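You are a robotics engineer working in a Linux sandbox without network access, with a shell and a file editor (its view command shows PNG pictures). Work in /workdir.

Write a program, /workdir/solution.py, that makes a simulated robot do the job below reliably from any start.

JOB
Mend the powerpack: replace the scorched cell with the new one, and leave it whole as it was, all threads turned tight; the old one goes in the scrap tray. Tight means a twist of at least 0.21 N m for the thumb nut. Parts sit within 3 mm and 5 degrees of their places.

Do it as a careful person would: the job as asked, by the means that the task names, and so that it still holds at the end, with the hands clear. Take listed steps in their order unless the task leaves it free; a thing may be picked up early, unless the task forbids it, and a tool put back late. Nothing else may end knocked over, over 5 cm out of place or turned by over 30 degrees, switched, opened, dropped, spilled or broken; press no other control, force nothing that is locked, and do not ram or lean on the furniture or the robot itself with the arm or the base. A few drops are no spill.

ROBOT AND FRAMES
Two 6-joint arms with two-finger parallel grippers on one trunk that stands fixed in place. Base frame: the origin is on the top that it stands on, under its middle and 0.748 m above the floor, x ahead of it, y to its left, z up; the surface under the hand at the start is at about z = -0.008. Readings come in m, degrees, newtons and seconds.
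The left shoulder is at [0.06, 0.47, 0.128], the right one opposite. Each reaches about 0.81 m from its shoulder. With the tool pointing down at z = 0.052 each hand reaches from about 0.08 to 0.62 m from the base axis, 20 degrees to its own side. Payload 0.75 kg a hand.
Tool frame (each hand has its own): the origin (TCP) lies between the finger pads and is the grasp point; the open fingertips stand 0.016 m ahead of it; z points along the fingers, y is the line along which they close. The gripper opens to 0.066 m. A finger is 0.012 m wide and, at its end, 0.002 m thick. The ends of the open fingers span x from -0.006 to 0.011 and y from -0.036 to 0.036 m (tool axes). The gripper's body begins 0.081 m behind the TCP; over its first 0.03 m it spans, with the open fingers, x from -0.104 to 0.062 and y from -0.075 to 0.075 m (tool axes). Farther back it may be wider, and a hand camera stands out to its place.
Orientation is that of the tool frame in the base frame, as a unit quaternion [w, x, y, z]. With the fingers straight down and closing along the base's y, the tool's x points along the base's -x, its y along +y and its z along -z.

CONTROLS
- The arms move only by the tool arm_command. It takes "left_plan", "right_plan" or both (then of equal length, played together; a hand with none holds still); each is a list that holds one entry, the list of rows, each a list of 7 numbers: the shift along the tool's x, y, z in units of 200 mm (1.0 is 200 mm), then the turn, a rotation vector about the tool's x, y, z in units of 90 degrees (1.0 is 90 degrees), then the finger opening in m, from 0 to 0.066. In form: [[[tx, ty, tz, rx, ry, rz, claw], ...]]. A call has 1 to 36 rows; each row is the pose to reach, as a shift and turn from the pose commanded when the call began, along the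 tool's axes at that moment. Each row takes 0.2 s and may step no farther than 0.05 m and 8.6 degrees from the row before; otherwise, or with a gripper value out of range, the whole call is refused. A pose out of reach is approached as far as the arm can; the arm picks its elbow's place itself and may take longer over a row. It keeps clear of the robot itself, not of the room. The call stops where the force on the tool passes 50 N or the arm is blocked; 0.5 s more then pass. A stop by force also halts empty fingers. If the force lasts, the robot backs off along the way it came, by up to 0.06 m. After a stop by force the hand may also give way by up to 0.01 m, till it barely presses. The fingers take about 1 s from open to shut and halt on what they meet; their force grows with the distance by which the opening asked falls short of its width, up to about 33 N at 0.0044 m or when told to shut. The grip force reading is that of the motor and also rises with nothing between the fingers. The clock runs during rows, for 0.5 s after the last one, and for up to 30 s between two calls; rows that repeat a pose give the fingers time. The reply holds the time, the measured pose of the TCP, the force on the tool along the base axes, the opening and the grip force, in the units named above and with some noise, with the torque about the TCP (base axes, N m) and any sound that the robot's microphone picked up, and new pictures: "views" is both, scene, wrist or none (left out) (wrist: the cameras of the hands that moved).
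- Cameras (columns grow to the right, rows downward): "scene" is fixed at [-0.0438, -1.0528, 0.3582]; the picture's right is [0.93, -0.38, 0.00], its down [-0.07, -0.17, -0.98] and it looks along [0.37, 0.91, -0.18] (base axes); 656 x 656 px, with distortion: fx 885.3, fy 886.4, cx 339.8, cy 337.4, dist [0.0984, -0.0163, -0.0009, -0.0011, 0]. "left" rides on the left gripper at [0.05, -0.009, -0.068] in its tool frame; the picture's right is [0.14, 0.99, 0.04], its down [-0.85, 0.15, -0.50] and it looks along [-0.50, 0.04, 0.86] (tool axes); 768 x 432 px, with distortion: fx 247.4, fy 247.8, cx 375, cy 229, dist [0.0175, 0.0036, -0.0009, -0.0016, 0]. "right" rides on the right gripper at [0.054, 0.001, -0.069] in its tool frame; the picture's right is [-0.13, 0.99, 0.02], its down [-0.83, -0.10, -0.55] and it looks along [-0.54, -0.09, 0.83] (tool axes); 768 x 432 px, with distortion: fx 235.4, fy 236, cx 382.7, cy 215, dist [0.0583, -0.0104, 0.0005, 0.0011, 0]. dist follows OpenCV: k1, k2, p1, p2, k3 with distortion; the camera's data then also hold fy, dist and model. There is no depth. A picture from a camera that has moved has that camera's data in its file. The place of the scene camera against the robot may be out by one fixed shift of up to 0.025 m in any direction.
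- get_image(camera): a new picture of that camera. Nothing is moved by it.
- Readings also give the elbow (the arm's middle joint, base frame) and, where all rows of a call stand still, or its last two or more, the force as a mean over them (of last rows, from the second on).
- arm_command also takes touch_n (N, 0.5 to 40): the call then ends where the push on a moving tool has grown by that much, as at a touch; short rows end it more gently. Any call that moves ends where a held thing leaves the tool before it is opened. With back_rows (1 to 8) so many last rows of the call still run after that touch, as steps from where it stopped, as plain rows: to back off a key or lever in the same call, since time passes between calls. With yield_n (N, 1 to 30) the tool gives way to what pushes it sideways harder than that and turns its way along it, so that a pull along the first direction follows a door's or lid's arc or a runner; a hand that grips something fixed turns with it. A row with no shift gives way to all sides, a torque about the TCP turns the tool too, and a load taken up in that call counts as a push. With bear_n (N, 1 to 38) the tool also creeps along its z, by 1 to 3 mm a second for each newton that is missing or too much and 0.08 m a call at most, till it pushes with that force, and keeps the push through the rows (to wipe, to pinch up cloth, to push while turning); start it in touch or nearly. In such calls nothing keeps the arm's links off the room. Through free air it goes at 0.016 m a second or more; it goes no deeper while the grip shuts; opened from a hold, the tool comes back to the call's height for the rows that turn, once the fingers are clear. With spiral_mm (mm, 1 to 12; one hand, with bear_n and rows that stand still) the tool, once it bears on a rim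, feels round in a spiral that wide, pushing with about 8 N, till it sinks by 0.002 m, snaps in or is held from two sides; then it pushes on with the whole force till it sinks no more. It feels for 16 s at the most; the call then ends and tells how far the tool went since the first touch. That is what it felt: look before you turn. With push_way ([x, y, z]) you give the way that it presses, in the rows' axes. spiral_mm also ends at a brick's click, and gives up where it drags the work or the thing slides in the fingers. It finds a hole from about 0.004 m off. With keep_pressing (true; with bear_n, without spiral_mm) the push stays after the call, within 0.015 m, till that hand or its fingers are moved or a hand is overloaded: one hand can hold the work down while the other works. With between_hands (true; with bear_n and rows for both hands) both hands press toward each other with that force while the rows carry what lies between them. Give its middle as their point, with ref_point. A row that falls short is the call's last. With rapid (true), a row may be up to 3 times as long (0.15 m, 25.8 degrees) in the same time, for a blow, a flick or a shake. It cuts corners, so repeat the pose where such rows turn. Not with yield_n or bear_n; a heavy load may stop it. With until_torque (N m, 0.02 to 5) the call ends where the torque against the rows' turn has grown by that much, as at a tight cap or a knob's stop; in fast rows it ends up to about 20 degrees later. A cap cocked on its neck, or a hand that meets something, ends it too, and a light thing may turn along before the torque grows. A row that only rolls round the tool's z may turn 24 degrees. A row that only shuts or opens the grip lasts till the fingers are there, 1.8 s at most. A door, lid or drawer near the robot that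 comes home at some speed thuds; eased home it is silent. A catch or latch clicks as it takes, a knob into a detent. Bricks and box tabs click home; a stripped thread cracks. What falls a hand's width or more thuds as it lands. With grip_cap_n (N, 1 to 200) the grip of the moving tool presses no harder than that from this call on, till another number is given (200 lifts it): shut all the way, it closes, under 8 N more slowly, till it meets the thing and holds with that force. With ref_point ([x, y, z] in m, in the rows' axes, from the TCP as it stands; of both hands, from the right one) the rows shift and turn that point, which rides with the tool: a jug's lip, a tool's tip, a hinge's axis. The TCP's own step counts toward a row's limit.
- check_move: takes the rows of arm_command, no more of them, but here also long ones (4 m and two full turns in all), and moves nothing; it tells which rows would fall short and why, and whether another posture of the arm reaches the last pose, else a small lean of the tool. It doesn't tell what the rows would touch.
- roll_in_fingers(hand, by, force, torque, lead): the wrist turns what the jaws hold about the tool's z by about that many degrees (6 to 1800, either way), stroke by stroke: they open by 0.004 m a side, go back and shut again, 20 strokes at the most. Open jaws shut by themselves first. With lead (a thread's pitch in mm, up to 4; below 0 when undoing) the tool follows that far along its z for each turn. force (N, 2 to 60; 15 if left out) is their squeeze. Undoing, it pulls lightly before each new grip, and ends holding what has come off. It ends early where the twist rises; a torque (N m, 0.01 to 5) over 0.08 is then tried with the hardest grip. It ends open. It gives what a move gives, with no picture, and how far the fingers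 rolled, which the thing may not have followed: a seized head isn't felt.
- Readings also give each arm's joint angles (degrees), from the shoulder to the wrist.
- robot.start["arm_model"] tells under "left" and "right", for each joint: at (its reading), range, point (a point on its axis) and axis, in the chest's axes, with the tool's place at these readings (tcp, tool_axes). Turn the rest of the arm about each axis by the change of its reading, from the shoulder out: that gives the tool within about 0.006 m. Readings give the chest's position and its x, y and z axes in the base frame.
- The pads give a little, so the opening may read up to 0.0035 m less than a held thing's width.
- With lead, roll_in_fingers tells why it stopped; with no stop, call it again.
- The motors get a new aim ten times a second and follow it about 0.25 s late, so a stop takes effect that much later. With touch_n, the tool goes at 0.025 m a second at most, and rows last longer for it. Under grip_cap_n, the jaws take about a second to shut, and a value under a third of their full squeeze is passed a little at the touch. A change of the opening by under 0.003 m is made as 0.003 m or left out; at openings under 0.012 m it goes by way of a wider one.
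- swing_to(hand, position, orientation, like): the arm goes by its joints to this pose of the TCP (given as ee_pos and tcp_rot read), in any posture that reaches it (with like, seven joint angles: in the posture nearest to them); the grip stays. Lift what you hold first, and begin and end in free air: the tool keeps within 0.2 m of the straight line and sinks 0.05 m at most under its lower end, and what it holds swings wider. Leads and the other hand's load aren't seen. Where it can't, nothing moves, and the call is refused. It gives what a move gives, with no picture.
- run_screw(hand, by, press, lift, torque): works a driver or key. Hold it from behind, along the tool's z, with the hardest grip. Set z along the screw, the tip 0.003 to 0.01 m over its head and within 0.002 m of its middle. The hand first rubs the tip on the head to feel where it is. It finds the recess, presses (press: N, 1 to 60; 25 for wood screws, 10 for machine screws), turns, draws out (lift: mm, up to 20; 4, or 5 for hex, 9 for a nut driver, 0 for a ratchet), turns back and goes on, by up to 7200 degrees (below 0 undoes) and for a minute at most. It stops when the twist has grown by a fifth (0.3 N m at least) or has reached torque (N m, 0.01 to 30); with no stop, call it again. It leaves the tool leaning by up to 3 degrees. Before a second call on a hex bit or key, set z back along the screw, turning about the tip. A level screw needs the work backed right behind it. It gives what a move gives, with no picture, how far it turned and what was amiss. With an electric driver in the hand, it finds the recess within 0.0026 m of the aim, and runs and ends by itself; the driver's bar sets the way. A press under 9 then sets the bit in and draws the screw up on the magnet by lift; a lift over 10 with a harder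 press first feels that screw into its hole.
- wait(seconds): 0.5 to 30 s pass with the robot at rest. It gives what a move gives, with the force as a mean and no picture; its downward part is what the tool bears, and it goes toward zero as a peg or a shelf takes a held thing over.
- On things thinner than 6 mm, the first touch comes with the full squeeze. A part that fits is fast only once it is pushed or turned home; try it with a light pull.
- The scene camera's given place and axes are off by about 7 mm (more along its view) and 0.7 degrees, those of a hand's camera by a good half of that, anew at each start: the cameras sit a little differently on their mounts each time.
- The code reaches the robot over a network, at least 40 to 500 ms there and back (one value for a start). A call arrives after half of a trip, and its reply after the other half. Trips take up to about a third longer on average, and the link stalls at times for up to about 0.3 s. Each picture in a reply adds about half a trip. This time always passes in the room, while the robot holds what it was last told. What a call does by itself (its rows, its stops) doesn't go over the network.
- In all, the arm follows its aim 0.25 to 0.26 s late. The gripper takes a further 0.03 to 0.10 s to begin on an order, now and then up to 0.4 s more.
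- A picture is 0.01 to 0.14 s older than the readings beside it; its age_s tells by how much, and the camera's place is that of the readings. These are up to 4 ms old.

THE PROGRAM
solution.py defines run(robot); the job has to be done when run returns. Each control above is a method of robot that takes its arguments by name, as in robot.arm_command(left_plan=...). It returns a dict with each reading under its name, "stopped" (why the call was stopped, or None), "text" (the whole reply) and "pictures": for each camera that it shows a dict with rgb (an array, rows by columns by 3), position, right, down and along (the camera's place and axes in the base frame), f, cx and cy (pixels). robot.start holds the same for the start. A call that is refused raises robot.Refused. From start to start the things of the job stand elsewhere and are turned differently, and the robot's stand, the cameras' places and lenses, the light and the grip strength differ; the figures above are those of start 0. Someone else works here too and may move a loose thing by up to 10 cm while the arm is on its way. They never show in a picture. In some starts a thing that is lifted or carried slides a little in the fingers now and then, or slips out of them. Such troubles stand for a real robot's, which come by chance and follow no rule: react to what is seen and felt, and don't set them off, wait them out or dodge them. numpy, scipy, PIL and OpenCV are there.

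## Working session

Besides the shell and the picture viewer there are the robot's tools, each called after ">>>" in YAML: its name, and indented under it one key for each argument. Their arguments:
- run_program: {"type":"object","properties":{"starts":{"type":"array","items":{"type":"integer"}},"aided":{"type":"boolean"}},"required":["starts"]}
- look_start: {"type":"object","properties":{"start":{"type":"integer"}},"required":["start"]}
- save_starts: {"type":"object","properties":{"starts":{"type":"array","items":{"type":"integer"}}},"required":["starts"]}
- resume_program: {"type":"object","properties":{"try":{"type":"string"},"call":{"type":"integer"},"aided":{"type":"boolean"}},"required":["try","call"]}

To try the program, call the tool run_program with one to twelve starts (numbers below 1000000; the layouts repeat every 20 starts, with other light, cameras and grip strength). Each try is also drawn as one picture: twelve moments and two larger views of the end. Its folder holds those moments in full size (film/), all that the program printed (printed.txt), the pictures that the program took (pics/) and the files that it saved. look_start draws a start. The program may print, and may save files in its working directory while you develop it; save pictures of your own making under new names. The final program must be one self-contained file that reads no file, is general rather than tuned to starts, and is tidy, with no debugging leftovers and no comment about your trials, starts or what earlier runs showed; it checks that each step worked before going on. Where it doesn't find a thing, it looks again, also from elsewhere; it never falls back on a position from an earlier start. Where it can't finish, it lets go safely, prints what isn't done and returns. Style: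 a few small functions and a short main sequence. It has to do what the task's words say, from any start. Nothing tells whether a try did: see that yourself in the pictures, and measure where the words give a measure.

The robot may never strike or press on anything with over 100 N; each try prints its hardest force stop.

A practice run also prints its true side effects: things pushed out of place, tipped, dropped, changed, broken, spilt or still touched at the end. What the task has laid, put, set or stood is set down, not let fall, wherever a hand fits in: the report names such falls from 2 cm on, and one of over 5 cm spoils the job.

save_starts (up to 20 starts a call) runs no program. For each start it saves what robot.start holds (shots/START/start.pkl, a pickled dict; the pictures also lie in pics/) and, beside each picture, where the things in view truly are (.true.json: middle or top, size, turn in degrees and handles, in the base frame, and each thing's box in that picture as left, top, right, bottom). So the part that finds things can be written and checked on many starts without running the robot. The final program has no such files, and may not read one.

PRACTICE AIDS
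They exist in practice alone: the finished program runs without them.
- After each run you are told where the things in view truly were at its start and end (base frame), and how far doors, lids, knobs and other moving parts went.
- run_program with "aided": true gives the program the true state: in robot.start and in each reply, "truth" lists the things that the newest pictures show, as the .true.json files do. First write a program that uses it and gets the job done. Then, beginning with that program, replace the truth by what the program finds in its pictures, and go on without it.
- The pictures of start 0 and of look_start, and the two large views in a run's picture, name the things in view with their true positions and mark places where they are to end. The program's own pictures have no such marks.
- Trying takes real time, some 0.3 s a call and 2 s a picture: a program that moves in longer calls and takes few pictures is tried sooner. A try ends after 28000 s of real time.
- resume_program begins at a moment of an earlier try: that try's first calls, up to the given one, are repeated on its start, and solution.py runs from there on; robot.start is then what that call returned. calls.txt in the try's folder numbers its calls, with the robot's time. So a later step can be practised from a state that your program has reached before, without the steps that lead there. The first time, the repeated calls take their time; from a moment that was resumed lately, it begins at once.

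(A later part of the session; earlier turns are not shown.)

View /workdir/runs/075_start220/film.png

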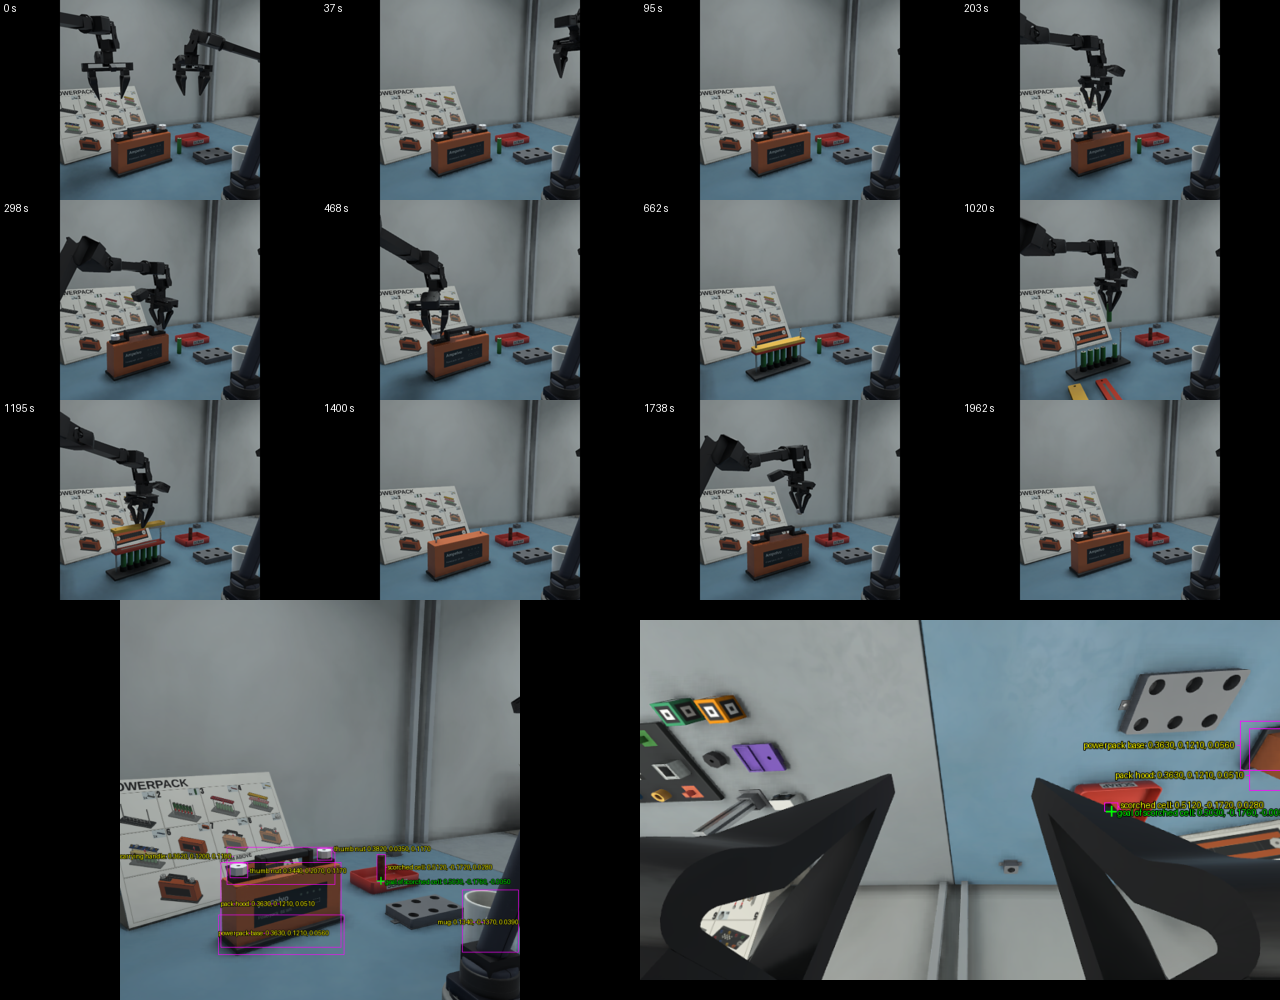

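```bash
cd /workdir; tail -30 runs/075_start224/calls.txt | cut -c1-260; ls runs/075_start224/pics | tail -5; ls runs/075_start224/film
```

```text
643 1567.1 s arm_command
644 1568.2 s arm_command
645 1569.4 s arm_command
646 1570.6 s arm_command
647 1571.8 s arm_command
648 1573.0 s arm_command
649 1578.2 s arm_command
650 1579.3 s arm_command
651 1580.5 s arm_command
652 1582.0 s arm_command
653 1583.0 s arm_command
654 1584.4 s arm_command
655 1590.4 s arm_command
656 1592.0 s arm_command
657 1592.1 s get_image
658 1599.0 s arm_command
659 1599.1 s get_image
660 1605.2 s arm_command
661 1607.7 s arm_command
662 1610.3 s arm_command
663 1614.9 s arm_command
664 1616.3 s arm_command
665 1617.7 s arm_command
666 1620.1 s arm_command
667 1621.3 s arm_command
668 1622.7 s arm_command
669 1625.5 s arm_command
670 1626.7 s arm_command
671 1626.7 s get_image
672 1635.1 s arm_command
714_left.png
717_left.json
717_left.png
729_left.json
729_left.png
00_0s.png
01_36s.png
02_74s.png
03_198s.png
04_277s.png
05_389s.png
06_549s.png
07_756s.png
08_987s.png
09_1222s.png
10_1438s.png
11_1635s.png
```

>>> run_program:
  starts: [227,234,235,236,238,239]

```text
start 227: the program ran to its end; ended at 1955 s after 765 calls; force stops 0; side effects: none; picture: runs/076_start227/film.png
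truly, at the start (base frame, m): powerpack base middle [0.162, 0.022, 0.061], turned -114.0 degrees; cell middle [0.318, 0.108, 0.029], turned -150.0 degrees; pack hood middle [0.162, 0.022, 0.056], turned -114.0 degrees; carrying handle middle [0.162, 0.022, 0.122], turned -114.0 degrees; thumb nut middle [0.198, 0.101, 0.123], turned -108.0 degrees; thumb nut middle [0.126, -0.058, 0.122], turned 68.0 degrees; pack scrap top [0.324, -0.158, 0.001], turned -97.0 degrees; scrap tray middle [0.324, -0.158, 0.011], turned -97.0 degrees; leaflet middle [0.501, 0.13, 0.122], turned -101.0 degrees; mug middle [-0.049, -0.189, 0.044], turned -112.0 degrees
truly, at the end (base frame, m): powerpack base middle [0.166, 0.02, 0.061], turned -115.0 degrees; pack hood middle [0.166, 0.02, 0.056], turned -115.0 degrees; carrying handle middle [0.166, 0.019, 0.122], turned -114.0 degrees; thumb nut middle [0.203, 0.099, 0.121], turned -128.0 degrees; thumb nut middle [0.13, -0.06, 0.121], turned 57.0 degrees; scorched cell middle [0.321, -0.155, 0.033], turned -35.0 degrees; pack scrap top [0.324, -0.158, 0.001], turned -97.0 degrees; scrap tray middle [0.324, -0.158, 0.011], turned -97.0 degrees
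take off pad: stopped in row 6 (left hand): the held thing left the tool; the commanded pose is now the measured one
take off pad: the pad lies in its seat
put on nut: out of reach

start 234: the program ran to its end; ended at 1673 s after 618 calls; force stops 0; side effects: none; picture: runs/076_start234/film.png
truly, at the start (base frame, m): powerpack base middle [0.397, 0.13, 0.06], turned -124.0 degrees; cell middle [0.109, 0.007, 0.028], turned -130.0 degrees; pack hood middle [0.397, 0.13, 0.055], turned -124.0 degrees; carrying handle middle [0.397, 0.13, 0.121], turned -124.0 degrees; thumb nut middle [0.446, 0.202, 0.121], turned 27.0 degrees; thumb nut middle [0.349, 0.057, 0.12], turned -124.0 degrees; pack scrap top [0.427, -0.186, 0.0], turned -88.0 degrees; scrap tray middle [0.427, -0.186, 0.01], turned -88.0 degrees; mug middle [0.041, -0.177, 0.044], turned -148.0 degrees; leaflet middle [0.616, -0.078, 0.125], turned -85.0 degrees
truly, at the end (base frame, m): powerpack base middle [0.395, 0.13, 0.06], turned -126.0 degrees; pack hood middle [0.395, 0.13, 0.055], turned -126.0 degrees; carrying handle middle [0.395, 0.13, 0.121], turned -126.0 degrees; thumb nut middle [0.447, 0.201, 0.12], turned 71.0 degrees; thumb nut middle [0.344, 0.06, 0.12], turned -83.0 degrees; scorched cell middle [0.426, -0.181, 0.032], turned -91.0 degrees; pack scrap top [0.427, -0.186, 0.0], turned -88.0 degrees; scrap tray middle [0.427, -0.186, 0.01], turned -88.0 degrees

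start 235: the program ran to its end; ended at 2219 s after 769 calls; force stops 0; side effects: none; picture: runs/076_start235/film.png
truly, at the start (base frame, m): powerpack base middle [0.297, 0.04, 0.059], turned -110.0 degrees; cell middle [0.099, -0.273, 0.028], turned -74.0 degrees; pack hood middle [0.297, 0.04, 0.053], turned -110.0 degrees; carrying handle middle [0.297, 0.04, 0.117], turned -110.0 degrees; thumb nut middle [0.325, 0.12, 0.119], turned -79.0 degrees; thumb nut middle [0.268, -0.04, 0.118], turned 139.0 degrees; pack scrap top [0.156, 0.11, 0.0], turned -100.0 degrees; leaflet middle [0.53, 0.097, 0.134], turned -89.0 degrees; scrap tray middle [0.156, 0.11, 0.01], turned -100.0 degrees
truly, at the end (base frame, m): powerpack base middle [0.298, 0.04, 0.059], turned -110.0 degrees; pack hood middle [0.298, 0.04, 0.053], turned -110.0 degrees; carrying handle middle [0.297, 0.04, 0.117], turned -110.0 degrees; thumb nut middle [0.326, 0.119, 0.117], turned 44.0 degrees; thumb nut middle [0.27, -0.04, 0.117], turned 124.0 degrees; scorched cell middle [0.155, 0.113, 0.031], turned -81.0 degrees; pack scrap top [0.153, 0.112, 0.0], turned -102.0 degrees
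put on hood: stopped in row 9 (left hand): the held thing left the tool; the commanded pose is now the measured one

start 236: the program ran to its end; ended at 1822 s after 713 calls; force stops 0; side effects: none; picture: runs/076_start236/film.png
truly, at the start (base frame, m): powerpack base middle [0.328, 0.003, 0.057], turned -135.0 degrees; cell middle [0.157, -0.241, 0.025], turned -138.0 degrees; pack hood middle [0.328, 0.003, 0.052], turned -135.0 degrees; carrying handle middle [0.328, 0.003, 0.119], turned -135.0 degrees; thumb nut middle [0.391, 0.066, 0.12], turned 166.0 degrees; thumb nut middle [0.265, -0.06, 0.12], turned -171.0 degrees; pack scrap top [0.388, -0.176, -0.005], turned -103.0 degrees; scrap tray middle [0.388, -0.176, 0.006], turned -103.0 degrees; leaflet middle [0.605, -0.048, 0.118], turned -93.0 degrees; mug middle [0.006, -0.263, 0.039], turned -175.0 degrees
truly, at the end (base frame, m): powerpack base middle [0.331, 0.004, 0.057], turned -135.0 degrees; pack hood middle [0.33, 0.004, 0.052], turned -135.0 degrees; carrying handle middle [0.33, 0.004, 0.119], turned -135.0 degrees; thumb nut middle [0.394, 0.066, 0.119], turned 92.0 degrees; thumb nut middle [0.267, -0.059, 0.119], turned 124.0 degrees; scorched cell middle [0.392, -0.179, 0.028], turned 133.0 degrees; pack scrap top [0.388, -0.175, -0.005], turned -103.0 degrees; scrap tray middle [0.388, -0.175, 0.006], turned -103.0 degrees; mug middle [0.006, -0.263, 0.039], turned -175.0 degrees

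start 238: the program ran to its end; ended at 1806 s after 658 calls; force stops 0; side effects: none; picture: runs/076_start238/film.png
truly, at the start (base frame, m): powerpack base middle [0.243, 0.078, 0.062], turned -30.0 degrees; cell middle [0.146, -0.199, 0.03], turned 156.0 degrees; pack hood middle [0.243, 0.078, 0.057], turned -30.0 degrees; carrying handle middle [0.243, 0.078, 0.122], turned -30.0 degrees; thumb nut middle [0.168, 0.121, 0.122], turned -158.0 degrees; thumb nut middle [0.319, 0.035, 0.122], turned -30.0 degrees; pack scrap top [0.422, -0.133, 0.002], turned -58.0 degrees; scrap tray middle [0.422, -0.133, 0.012], turned -58.0 degrees; mug middle [0.024, -0.163, 0.046], turned -138.0 degrees; leaflet middle [0.591, 0.076, 0.134], turned -87.0 degrees
truly, at the end (base frame, m): powerpack base middle [0.239, 0.089, 0.062], turned -32.0 degrees; pack hood middle [0.239, 0.09, 0.057], turned -31.0 degrees; carrying handle middle [0.24, 0.089, 0.122], turned -31.0 degrees; thumb nut middle [0.165, 0.134, 0.122], turned 73.0 degrees; thumb nut middle [0.313, 0.044, 0.122], turned 175.0 degrees; scorched cell middle [0.427, -0.132, 0.034], turned -119.0 degrees; pack scrap top [0.422, -0.133, 0.002], turned -58.0 degrees

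start 239: the program ran to its end; ended at 2101 s after 733 calls; force stops 0; side effects: none; picture: runs/076_start239/film.png
truly, at the start (base frame, m): powerpack base middle [0.405, 0.089, 0.063], turned -130.0 degrees; cell middle [0.295, 0.086, 0.032], turned 145.0 degrees; pack hood middle [0.405, 0.089, 0.058], turned -130.0 degrees; carrying handle middle [0.405, 0.089, 0.123], turned -130.0 degrees; thumb nut middle [0.46, 0.155, 0.125], turned -138.0 degrees; thumb nut middle [0.35, 0.022, 0.124], turned 157.0 degrees; pack scrap top [0.403, -0.188, 0.004], turned -65.0 degrees; scrap tray middle [0.403, -0.188, 0.015], turned -65.0 degrees; leaflet middle [0.624, -0.061, 0.14], turned -94.0 degrees; mug middle [0.095, -0.23, 0.047], turned 149.0 degrees
truly, at the end (base frame, m): powerpack base middle [0.406, 0.088, 0.063], turned -129.0 degrees; pack hood middle [0.407, 0.088, 0.058], turned -129.0 degrees; carrying handle middle [0.407, 0.088, 0.123], turned -129.0 degrees; thumb nut middle [0.461, 0.154, 0.123], turned -72.0 degrees; thumb nut middle [0.351, 0.021, 0.123], turned -136.0 degrees; scorched cell middle [0.407, -0.182, 0.036], turned 95.0 degrees; pack scrap top [0.403, -0.188, 0.004], turned -65.0 degrees; mug middle [0.095, -0.23, 0.047], turned 149.0 degrees; scrap tray middle [0.403, -0.188, 0.015], turned -65.0 degrees
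```

View /workdir/runs/076_start227/film.png

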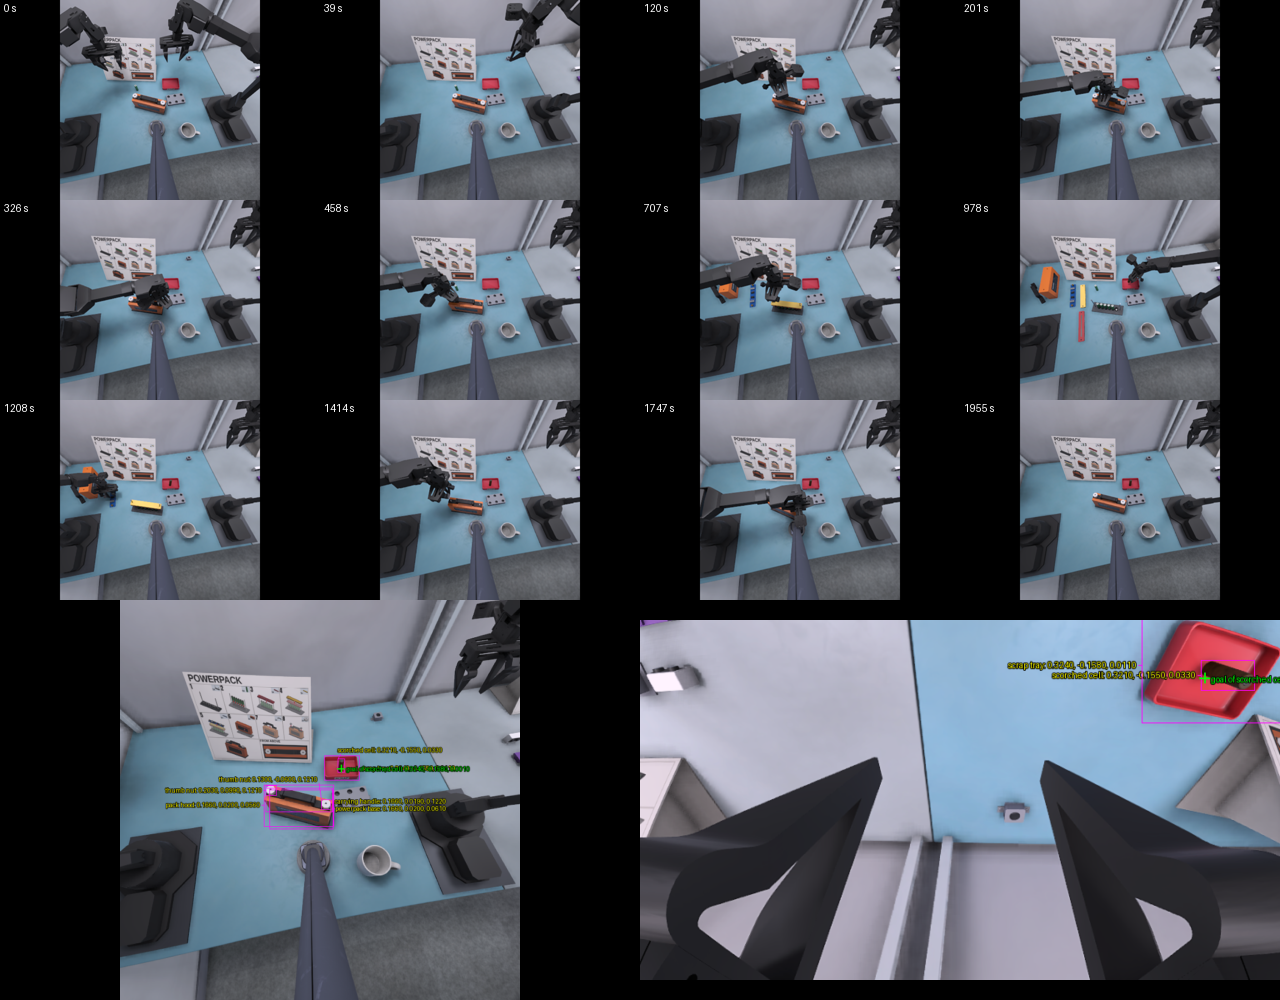

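View /workdir/runs/076_start235/film.png

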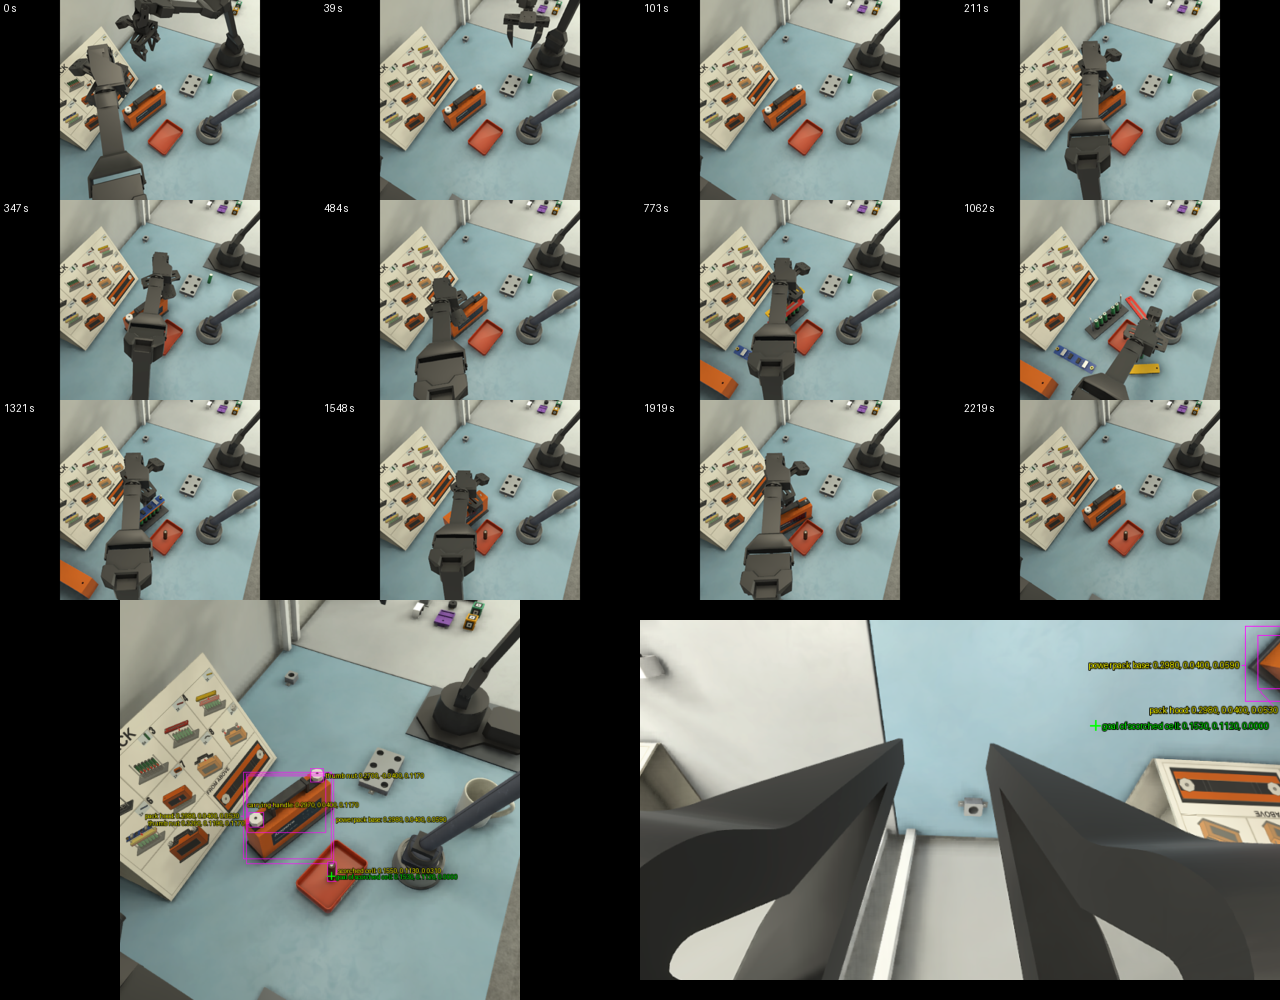

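```bash
cd /workdir; grep -n swing_to runs/076_start227/calls.txt runs/076_start235/calls.txt; cat dev/go.sh; ls dev | head -100
```

```text
runs/076_start227/calls.txt:1:1 0.8 s swing_to
runs/076_start227/calls.txt:3:3 5.8 s swing_to
runs/076_start227/calls.txt:224:224 660.6 s swing_to
runs/076_start227/calls.txt:643:643 1671.0 s swing_to
runs/076_start235/calls.txt:1:1 1.4 s swing_to
runs/076_start235/calls.txt:3:3 6.6 s swing_to
runs/076_start235/calls.txt:454:454 1404.9 s swing_to
# go.sh [RUN STEP] [stop] : write the dev solution; env SKIP=list of steps to skip
sh /workdir/dev/build.sh; cd /workdir; S=/workdir/snap/$(date +%d%H%M%S); mkdir -p $S; cp dev/mend.py dev/tracing.py $S
A=""; if [ -n "$2" ]; then D=$(basename $(ls -d runs/$1* | head -1)); A=",resume=('$D',$2)"; [ -n "$3" ] && A="$A,stop=$3"; grep "STEP $2 " runs/$D/log.txt; fi
printf "import sys; sys.path[:0]=['$S','/workdir/dev']\nimport tracing\ndef run(robot): tracing.run(robot$A,skip=[$SKIP])\n" > solution.py
__pycache__
a1.py
a2.py
a3.py
a4.py
a5.py
a6.py
a7.py
a8.py
aims.py
arm0.py
big.py
build.sh
c.py
calls.py
chaos.py
common.py
dmap.py
dry.py
dry.sh
drymap.py
ed.py
exp15.py
exp18.py
exp20.py
exp38.py
exp52.py
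exp56.py
exp57.py
exp60.py
fit2.py
g1.py
go.sh
l.py
lg.sh
log.sh
mend.py
mkfake.py
mkstates.py
ortho.py
ov.py
peek.py
rec.py
resurvey.py
rm.py
seeks.sh
seeks2.sh
shapefit.py
sheet.py
show.py
show_seek.py
states
sum.py
sv.py
t1.py
t10.py
t11.py
t12.py
t13.py
t2.py
t3.py
t4.py
t5.py
t6.py
t7.py
t8.py
t9.py
t_along.py
t_cam.py
t_cam2.py
t_ends.py
t_find.py
t_fp.py
t_hang.py
t_height.py
t_held.py
t_held2.py
t_island.py
t_len.py
t_mast.py
t_pk.py
t_pk2.py
t_room.py
t_seek.py
t_spot.py
t_spot2.py
t_stud.py
t_tray.py
t_tumble.py
tpos.py
tracing.py
vis0.py
```

```bash
cd /workdir; md5sum solution.py; sed -n 605,665p runs/076_start227/calls.txt | tr '\n' ';'; echo; ls runs/076_start227/pics/*.png | xargs -n1 basename | tr '\n' ' '; echo; sed -n 430,490p runs/076_start235/calls.txt | tr '\n' ';'; echo;  ls runs/076_start235/pics/*.png | xargs -n1 basename | tr '\n' ' '; cat dev/sheet.py
```

```text
93e984cab6fb452458e455b0c6f58bf6  solution.py
605 1569.4 s arm_command;606 1570.6 s arm_command;607 1571.8 s arm_command;608 1573.0 s arm_command;609 1574.1 s arm_command;610 1575.3 s arm_command;611 1576.7 s arm_command;612 1577.7 s arm_command;613 1579.0 s arm_command;614 1583.2 s arm_command;615 1584.8 s arm_command;616 1584.8 s get_image;617 1593.6 s arm_command;618 1593.7 s get_image;619 1599.1 s arm_command;620 1599.2 s get_image;621 1604.6 s arm_command;622 1604.7 s get_image;623 1627.3 s arm_command;624 1627.3 s get_image;625 1635.7 s arm_command;626 1636.6 s arm_command;627 1636.7 s get_image;628 1639.6 s arm_command;629 1639.7 s get_image;630 1641.6 s arm_command;631 1646.0 s arm_command;632 1647.3 s arm_command;633 1648.7 s arm_command;634 1650.7 s arm_command;635 1650.7 s get_image;636 1659.1 s arm_command;637 1659.2 s get_image;638 1661.3 s arm_command;639 1663.9 s arm_command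;640 1666.9 s arm_command;641 1666.9 s get_image;642 1670.2 s arm_command;643 1671.0 s swing_to;644 1672.3 s arm_command;645 1676.7 s arm_command;646 1678.3 s arm_command;647 1678.3 s get_image;648 1690.9 s arm_command;649 1692.3 s arm_command;650 1692.3 s get_image;651 1694.9 s arm_command;652 1697.4 s arm_command;653 1700.0 s arm_command;654 1702.6 s arm_command;655 1705.1 s arm_command;656 1707.7 s arm_command;657 1711.7 s arm_command;658 1713.0 s arm_command;659 1714.4 s arm_command;660 1718.0 s arm_command;661 1723.0 s arm_command;662 1726.8 s arm_command;663 1731.7 s arm_command;664 1735.5 s arm_command;665 1740.7 s arm_command;
000_left.png 000_right.png 000_scene.png 008_right.png 010_right.png 013_right.png 015_right.png 018_right.png 020_right.png 023_right.png 025_right.png 028_right.png 030_right.png 035_left.png 037_left.png 040_left.png 042_left.png 045_left.png 047_left.png 050_left.png 052_left.png 055_left.png 057_left.png 062_left.png 064_left.png 067_left.png 069_left.png 072_left.png 074_left.png 077_left.png 079_left.png 082_left.png 085_left.png 087_left.png 100_left.png 103_left.png 105_left.png 139_left.png 141_left.png 149_left.png 152_left.png 185_left.png 187_left.png 195_left.png 197_left.png 204_left.png 207_left.png 215_left.png 217_left.png 223_left.png 227_left.png 233_left.png 235_left.png 243_left.png 245_left.png 252_left.png 254_left.png 269_left.png 271_left.png 273_left.png 276_left.png 278_left.png 288_left.png 290_left.png 297_left.png 299_left.png 305_left.png 307_left.png 314_left.png 316_left.png 318_left.png 320_left.png 327_left.png 329_left.png 335_left.png 339_right.png 353_right.png 355_right.png 357_right.png 359_right.png 361_right.png 365_right.png 367_right.png 369_right.png 372_right.png 374_right.png 376_right.png 378_right.png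 381_right.png 387_right.png 389_right.png 392_left.png 394_left.png 396_left.png 402_left.png 405_left.png 414_left.png 420_left.png 422_left.png 424_left.png 431_left.png 433_left.png 435_left.png 438_left.png 444_left.png 446_left.png 448_left.png 455_left.png 458_left.png 460_left.png 467_left.png 473_left.png 475_left.png 477_left.png 487_left.png 489_left.png 491_left.png 494_left.png 498_left.png 504_left.png 506_left.png 508_left.png 514_left.png 517_left.png 520_left.png 526_left.png 531_left.png 534_left.png 536_left.png 544_left.png 547_left.png 550_left.png 553_left.png 559_left.png 562_left.png 564_left.png 577_left.png 580_left.png 586_left.png 591_left.png 594_left.png 673_left.png 675_left.png 677_left.png 679_left.png 681_left.png 684_left.png 686_left.png 692_left.png 695_left.png 699_left.png 705_left.png 708_left.png 801_left.png 804_right.png 806_right.png 808_right.png 813_left.png 815_left.png 825_left.png 
430 1326.6 s arm_command;431 1327.0 s get_image;432 1332.8 s arm_command;433 1333.2 s get_image;434 1339.0 s arm_command;435 1339.4 s get_image;436 1360.3 s arm_command;437 1360.7 s get_image;438 1368.7 s arm_command;439 1369.0 s get_image;440 1373.1 s arm_command;441 1373.4 s get_image;442 1376.5 s arm_command;443 1379.3 s arm_command;444 1382.2 s arm_command;445 1385.0 s arm_command;446 1387.9 s arm_command;447 1392.8 s arm_command;448 1394.4 s arm_command;449 1396.6 s arm_command;450 1396.9 s get_image;451 1399.8 s arm_command;452 1400.2 s get_image;453 1403.8 s arm_command;454 1404.9 s swing_to;455 1407.2 s arm_command;456 1414.0 s arm_command;457 1414.4 s get_image;458 1420.2 s arm_command;459 1420.6 s get_image;460 1426.5 s arm_command;461 1426.8 s get_image;462 1449.5 s arm_command;463 1449.8 s get_image;464 1457.1 s arm_command;465 1457.5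 s get_image;466 1463.0 s arm_command;467 1463.3 s get_image;468 1469.2 s arm_command;469 1469.5 s get_image;470 1475.4 s arm_command;471 1475.7 s get_image;472 1496.3 s arm_command;473 1496.7 s get_image;474 1504.1 s arm_command;475 1504.4 s get_image;476 1508.5 s arm_command;477 1508.8 s get_image;478 1511.9 s arm_command;479 1516.7 s arm_command;480 1518.2 s arm_command;481 1519.6 s arm_command;482 1521.5 s arm_command;483 1521.8 s get_image;484 1524.7 s arm_command;485 1525.1 s get_image;486 1533.7 s arm_command;487 1534.0 s get_image;488 1537.2 s arm_command;489 1540.8 s arm_command;490 1542.3 s arm_command;
000_left.png 000_right.png 000_scene.png 009_right.png 011_right.png 014_right.png 016_right.png 019_right.png 021_right.png 024_right.png 026_right.png 029_right.png 031_right.png 036_left.png 038_left.png 041_left.png 043_left.png 046_left.png 048_left.png 051_left.png 053_left.png 056_left.png 058_left.png 063_left.png 065_left.png 068_left.png 070_left.png 073_left.png 075_left.png 078_left.png 080_left.png 083_left.png 086_left.png 088_left.png 099_left.png 101_left.png 104_left.png 137_left.png 141_left.png 149_left.png 151_left.png 182_left.png 185_left.png 192_left.png 195_left.png 203_left.png 207_left.png 214_left.png 216_left.png 223_left.png 226_left.png 233_left.png 235_left.png 237_left.png 239_left.png 242_left.png 244_left.png 254_left.png 256_left.png 264_left.png 266_left.png 274_left.png 276_left.png 283_left.png 286_left.png 295_left.png 297_left.png 304_left.png 306_left.png 308_left.png 310_left.png 318_left.png 321_left.png 323_left.png 329_left.png 331_left.png 333_left.png 336_right.png 338_right.png 349_right.png 352_right.png 360_left.png 362_left.png 364_left.png 366_left.png 368_left.png 370_left.png 378_left.png 380_left.png 387_left.png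 393_left.png 396_left.png 398_left.png 406_left.png 408_left.png 410_left.png 415_left.png 421_left.png 424_left.png 426_left.png 434_left.png 436_left.png 438_left.png 443_left.png 449_left.png 452_left.png 454_left.png 462_left.png 464_left.png 466_left.png 474_left.png 480_left.png 483_left.png 485_left.png 487_left.png 489_left.png 491_left.png 493_left.png 503_left.png 505_left.png 510_left.png 512_left.png 514_left.png 516_left.png 518_left.png 520_left.png 523_left.png 525_left.png 527_left.png 529_left.png 531_left.png 537_left.png 539_left.png 541_left.png 548_left.png 553_left.png 556_left.png 558_left.png 566_left.png 568_left.png 571_left.png 577_left.png 584_left.png 587_left.png 589_left.png 596_left.png 598_left.png 601_left.png 606_left.png 609_left.png 693_left.png 695_left.png 697_left.png 699_left.png 702_left.png 705_left.png 707_left.png 719_left.png 721_left.png 725_left.png 730_left.png 733_left.png 816_left.png 818_left.png 829_left.png import sys,glob,cv2,numpy as np
ims=[]
for a in sys.argv[1:]:
    r,ns=a.split(':');d=glob.glob(f'/workdir/runs/{r}*')[0]
    for n in ns.split(','):
        im=cv2.imread(f'{d}/ov/{n}.jpg')
        if im is None:
            import pickle;im=cv2.imdecode(pickle.load(open(f'{d}/ov/{n}.pkl','rb'))['png'],1)[:,:,::-1].copy()
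        im=cv2.resize(im,(512,288),interpolation=cv2.INTER_AREA);cv2.putText(im,n,(5,20),0,.6,(0,255,255),2);ims.append(im)
while len(ims)%3:ims.append(ims[0]*0)
cv2.imwrite('/tmp/a.png',np.vstack([np.hstack(ims[i:i+3]) for i in range(0,len(ims),3)]))
```

```bash
cd /workdir; md5sum solution.py; python - <<'E'
import cv2, numpy as np
def sheet(run, ns, out):
    ims=[]
    for n in ns:
        im=cv2.imread(f'runs/{run}/pics/{n}_left.png'); im=cv2.resize(im,(512,288),interpolation=cv2.INTER_AREA)
        cv2.putText(im,str(n),(5,20),0,.6,(0,255,255),2); ims.append(im)
    while len(ims)%3: ims.append(ims[0]*0)
    cv2.imwrite(out,np.vstack([np.hstack(ims[i:i+3]) for i in range(0,len(ims),3)]))
sheet('076_start227',[243,245,252,254,269,273,686,692,695,699,705,708],'/tmp/a.png')
sheet('076_start235',[493,503,505,510,512,514,518,523,529,531,537,539],'/tmp/b.png')
E
```

```text
93e984cab6fb452458e455b0c6f58bf6  solution.py
```

View /tmp/a.png

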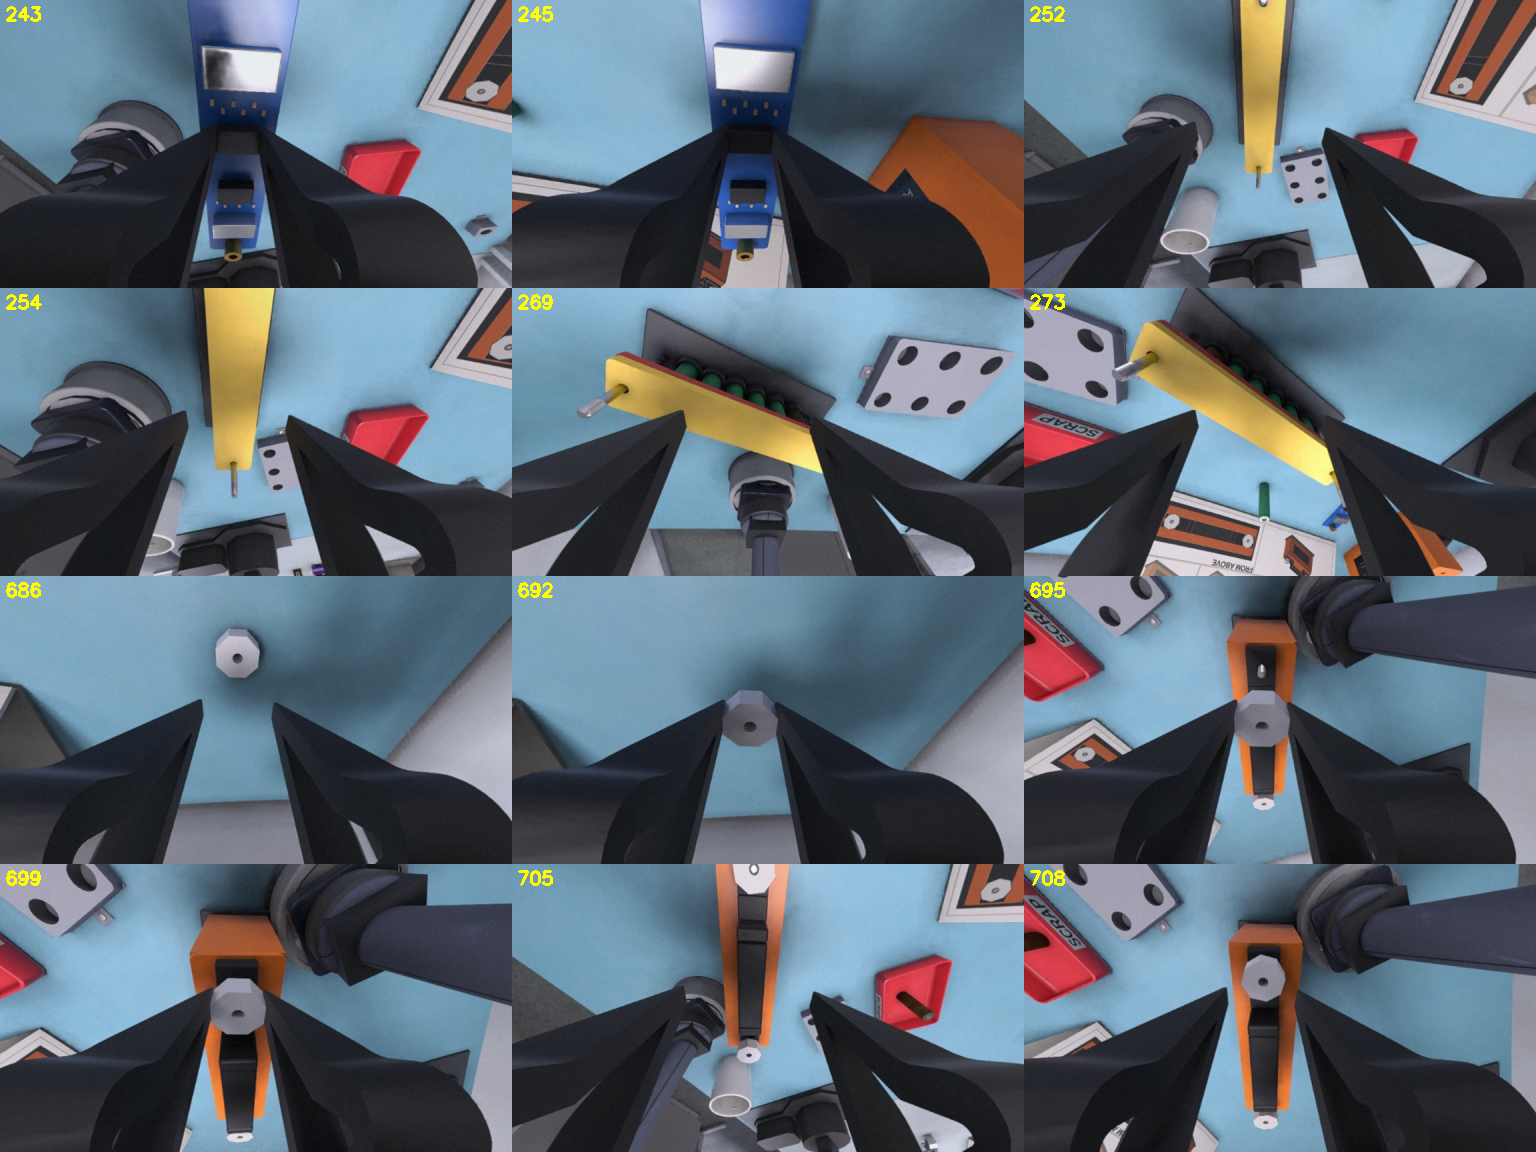

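View /tmp/b.png

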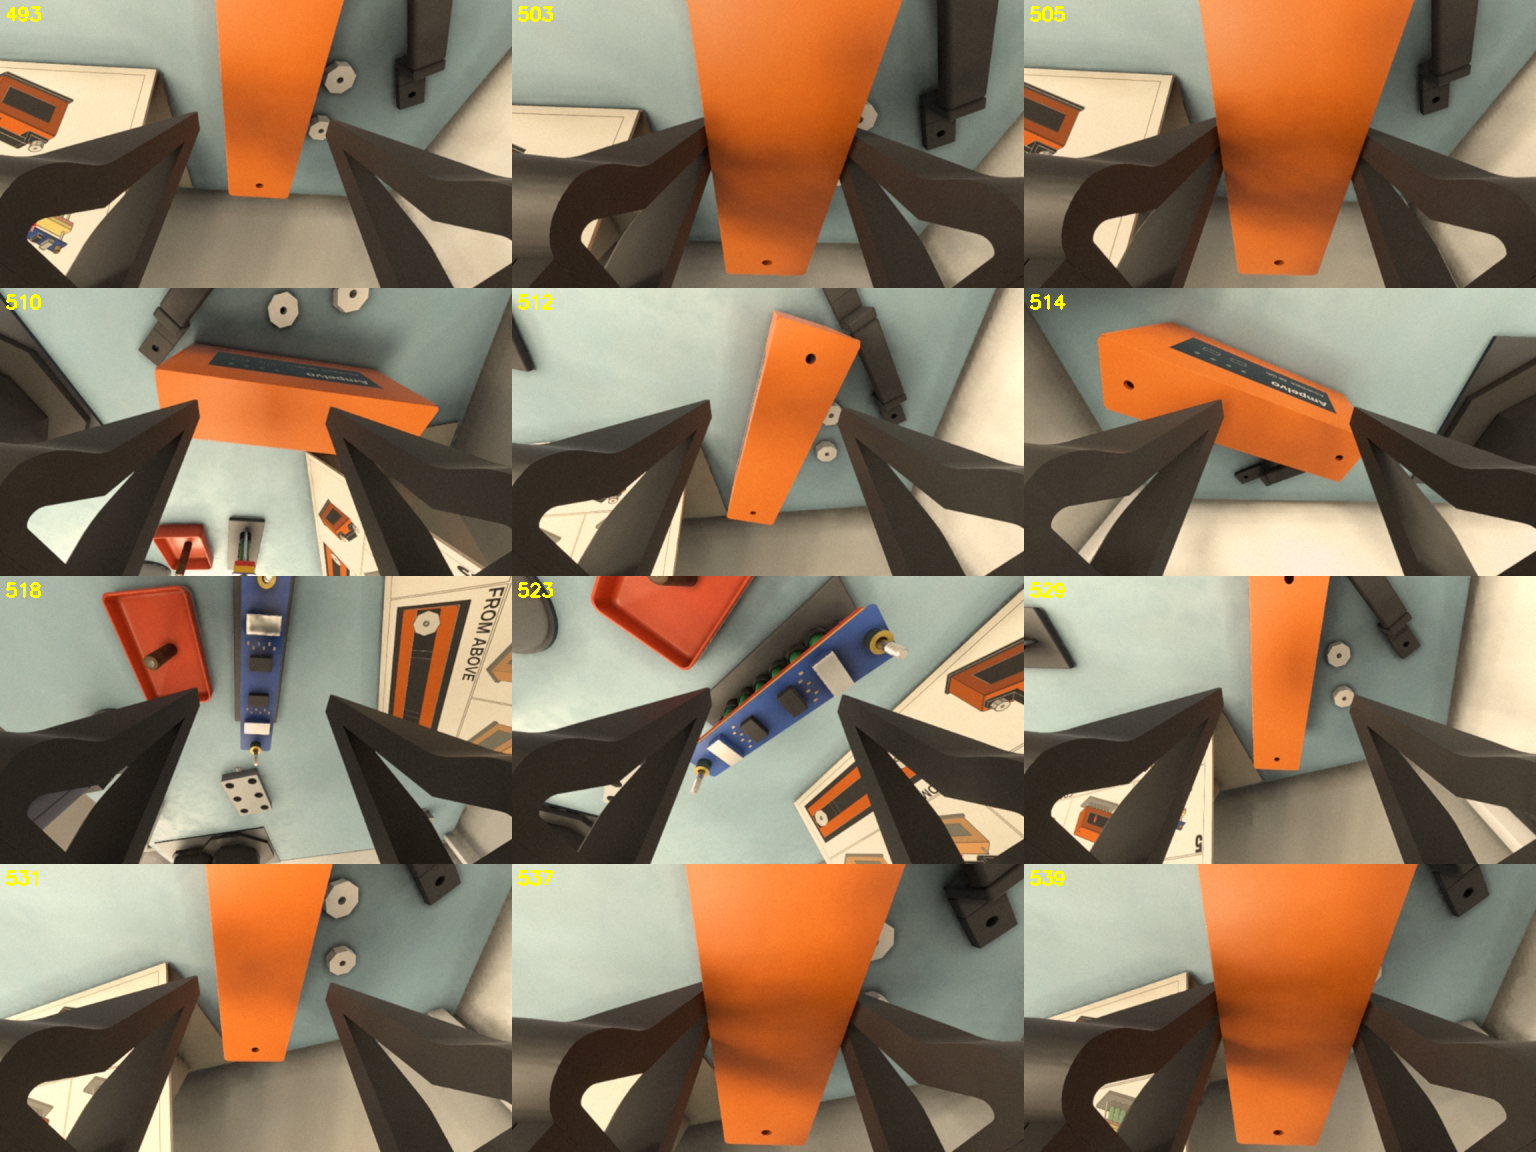

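```bash
cd /workdir; python - <<'E'
import cv2, glob, numpy as np
ims=[]
for d in sorted(glob.glob('runs/075_*')+glob.glob('runs/076_*')):
    im=cv2.imread(sorted(glob.glob(d+'/film/*.png'))[-1]); im=cv2.resize(im,(440,440),interpolation=cv2.INTER_AREA)
    cv2.putText(im,d[-3:],(5,25),0,.8,(0,255,255),2); ims.append(im)
cv2.imwrite('/tmp/ends.png',np.vstack([np.hstack(ims[i:i+4]) for i in range(0,12,4)]))
E
md5sum solution.py runs/075_*/solution.py runs/076_*/solution.py | cut -c1-32 | sort | uniq -c; grep -c "Not done" runs/075_*/printed.txt runs/076_*/printed.txt
```

```text
     13 93e984cab6fb452458e455b0c6f58bf6
runs/075_start220/printed.txt:0
runs/075_start224/printed.txt:0
runs/075_start226/printed.txt:0
runs/075_start229/printed.txt:0
runs/075_start231/printed.txt:0
runs/075_start233/printed.txt:0
runs/076_start227/printed.txt:0
runs/076_start234/printed.txt:0
runs/076_start235/printed.txt:0
runs/076_start236/printed.txt:0
runs/076_start238/printed.txt:0
runs/076_start239/printed.txt:0
```

View /tmp/ends.png

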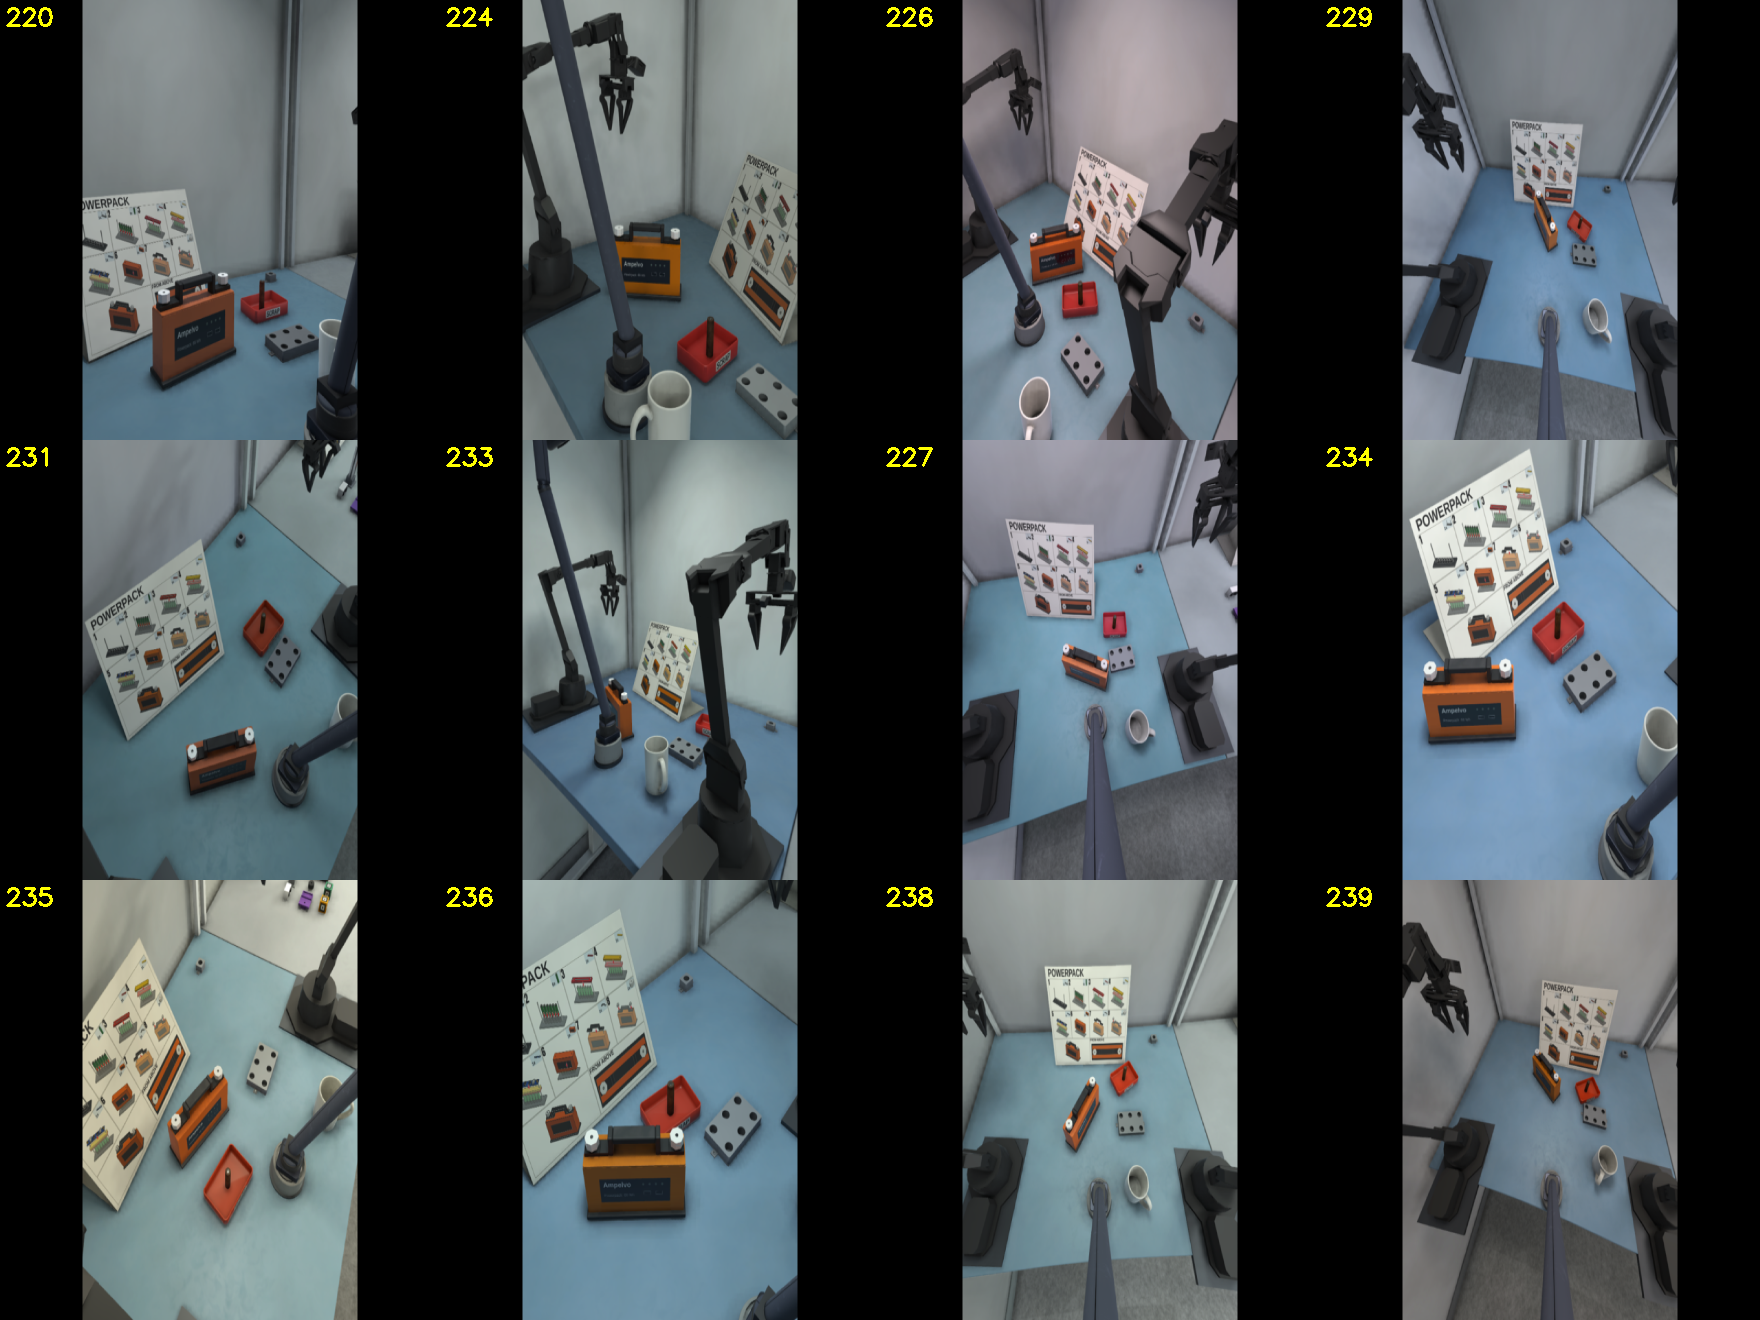

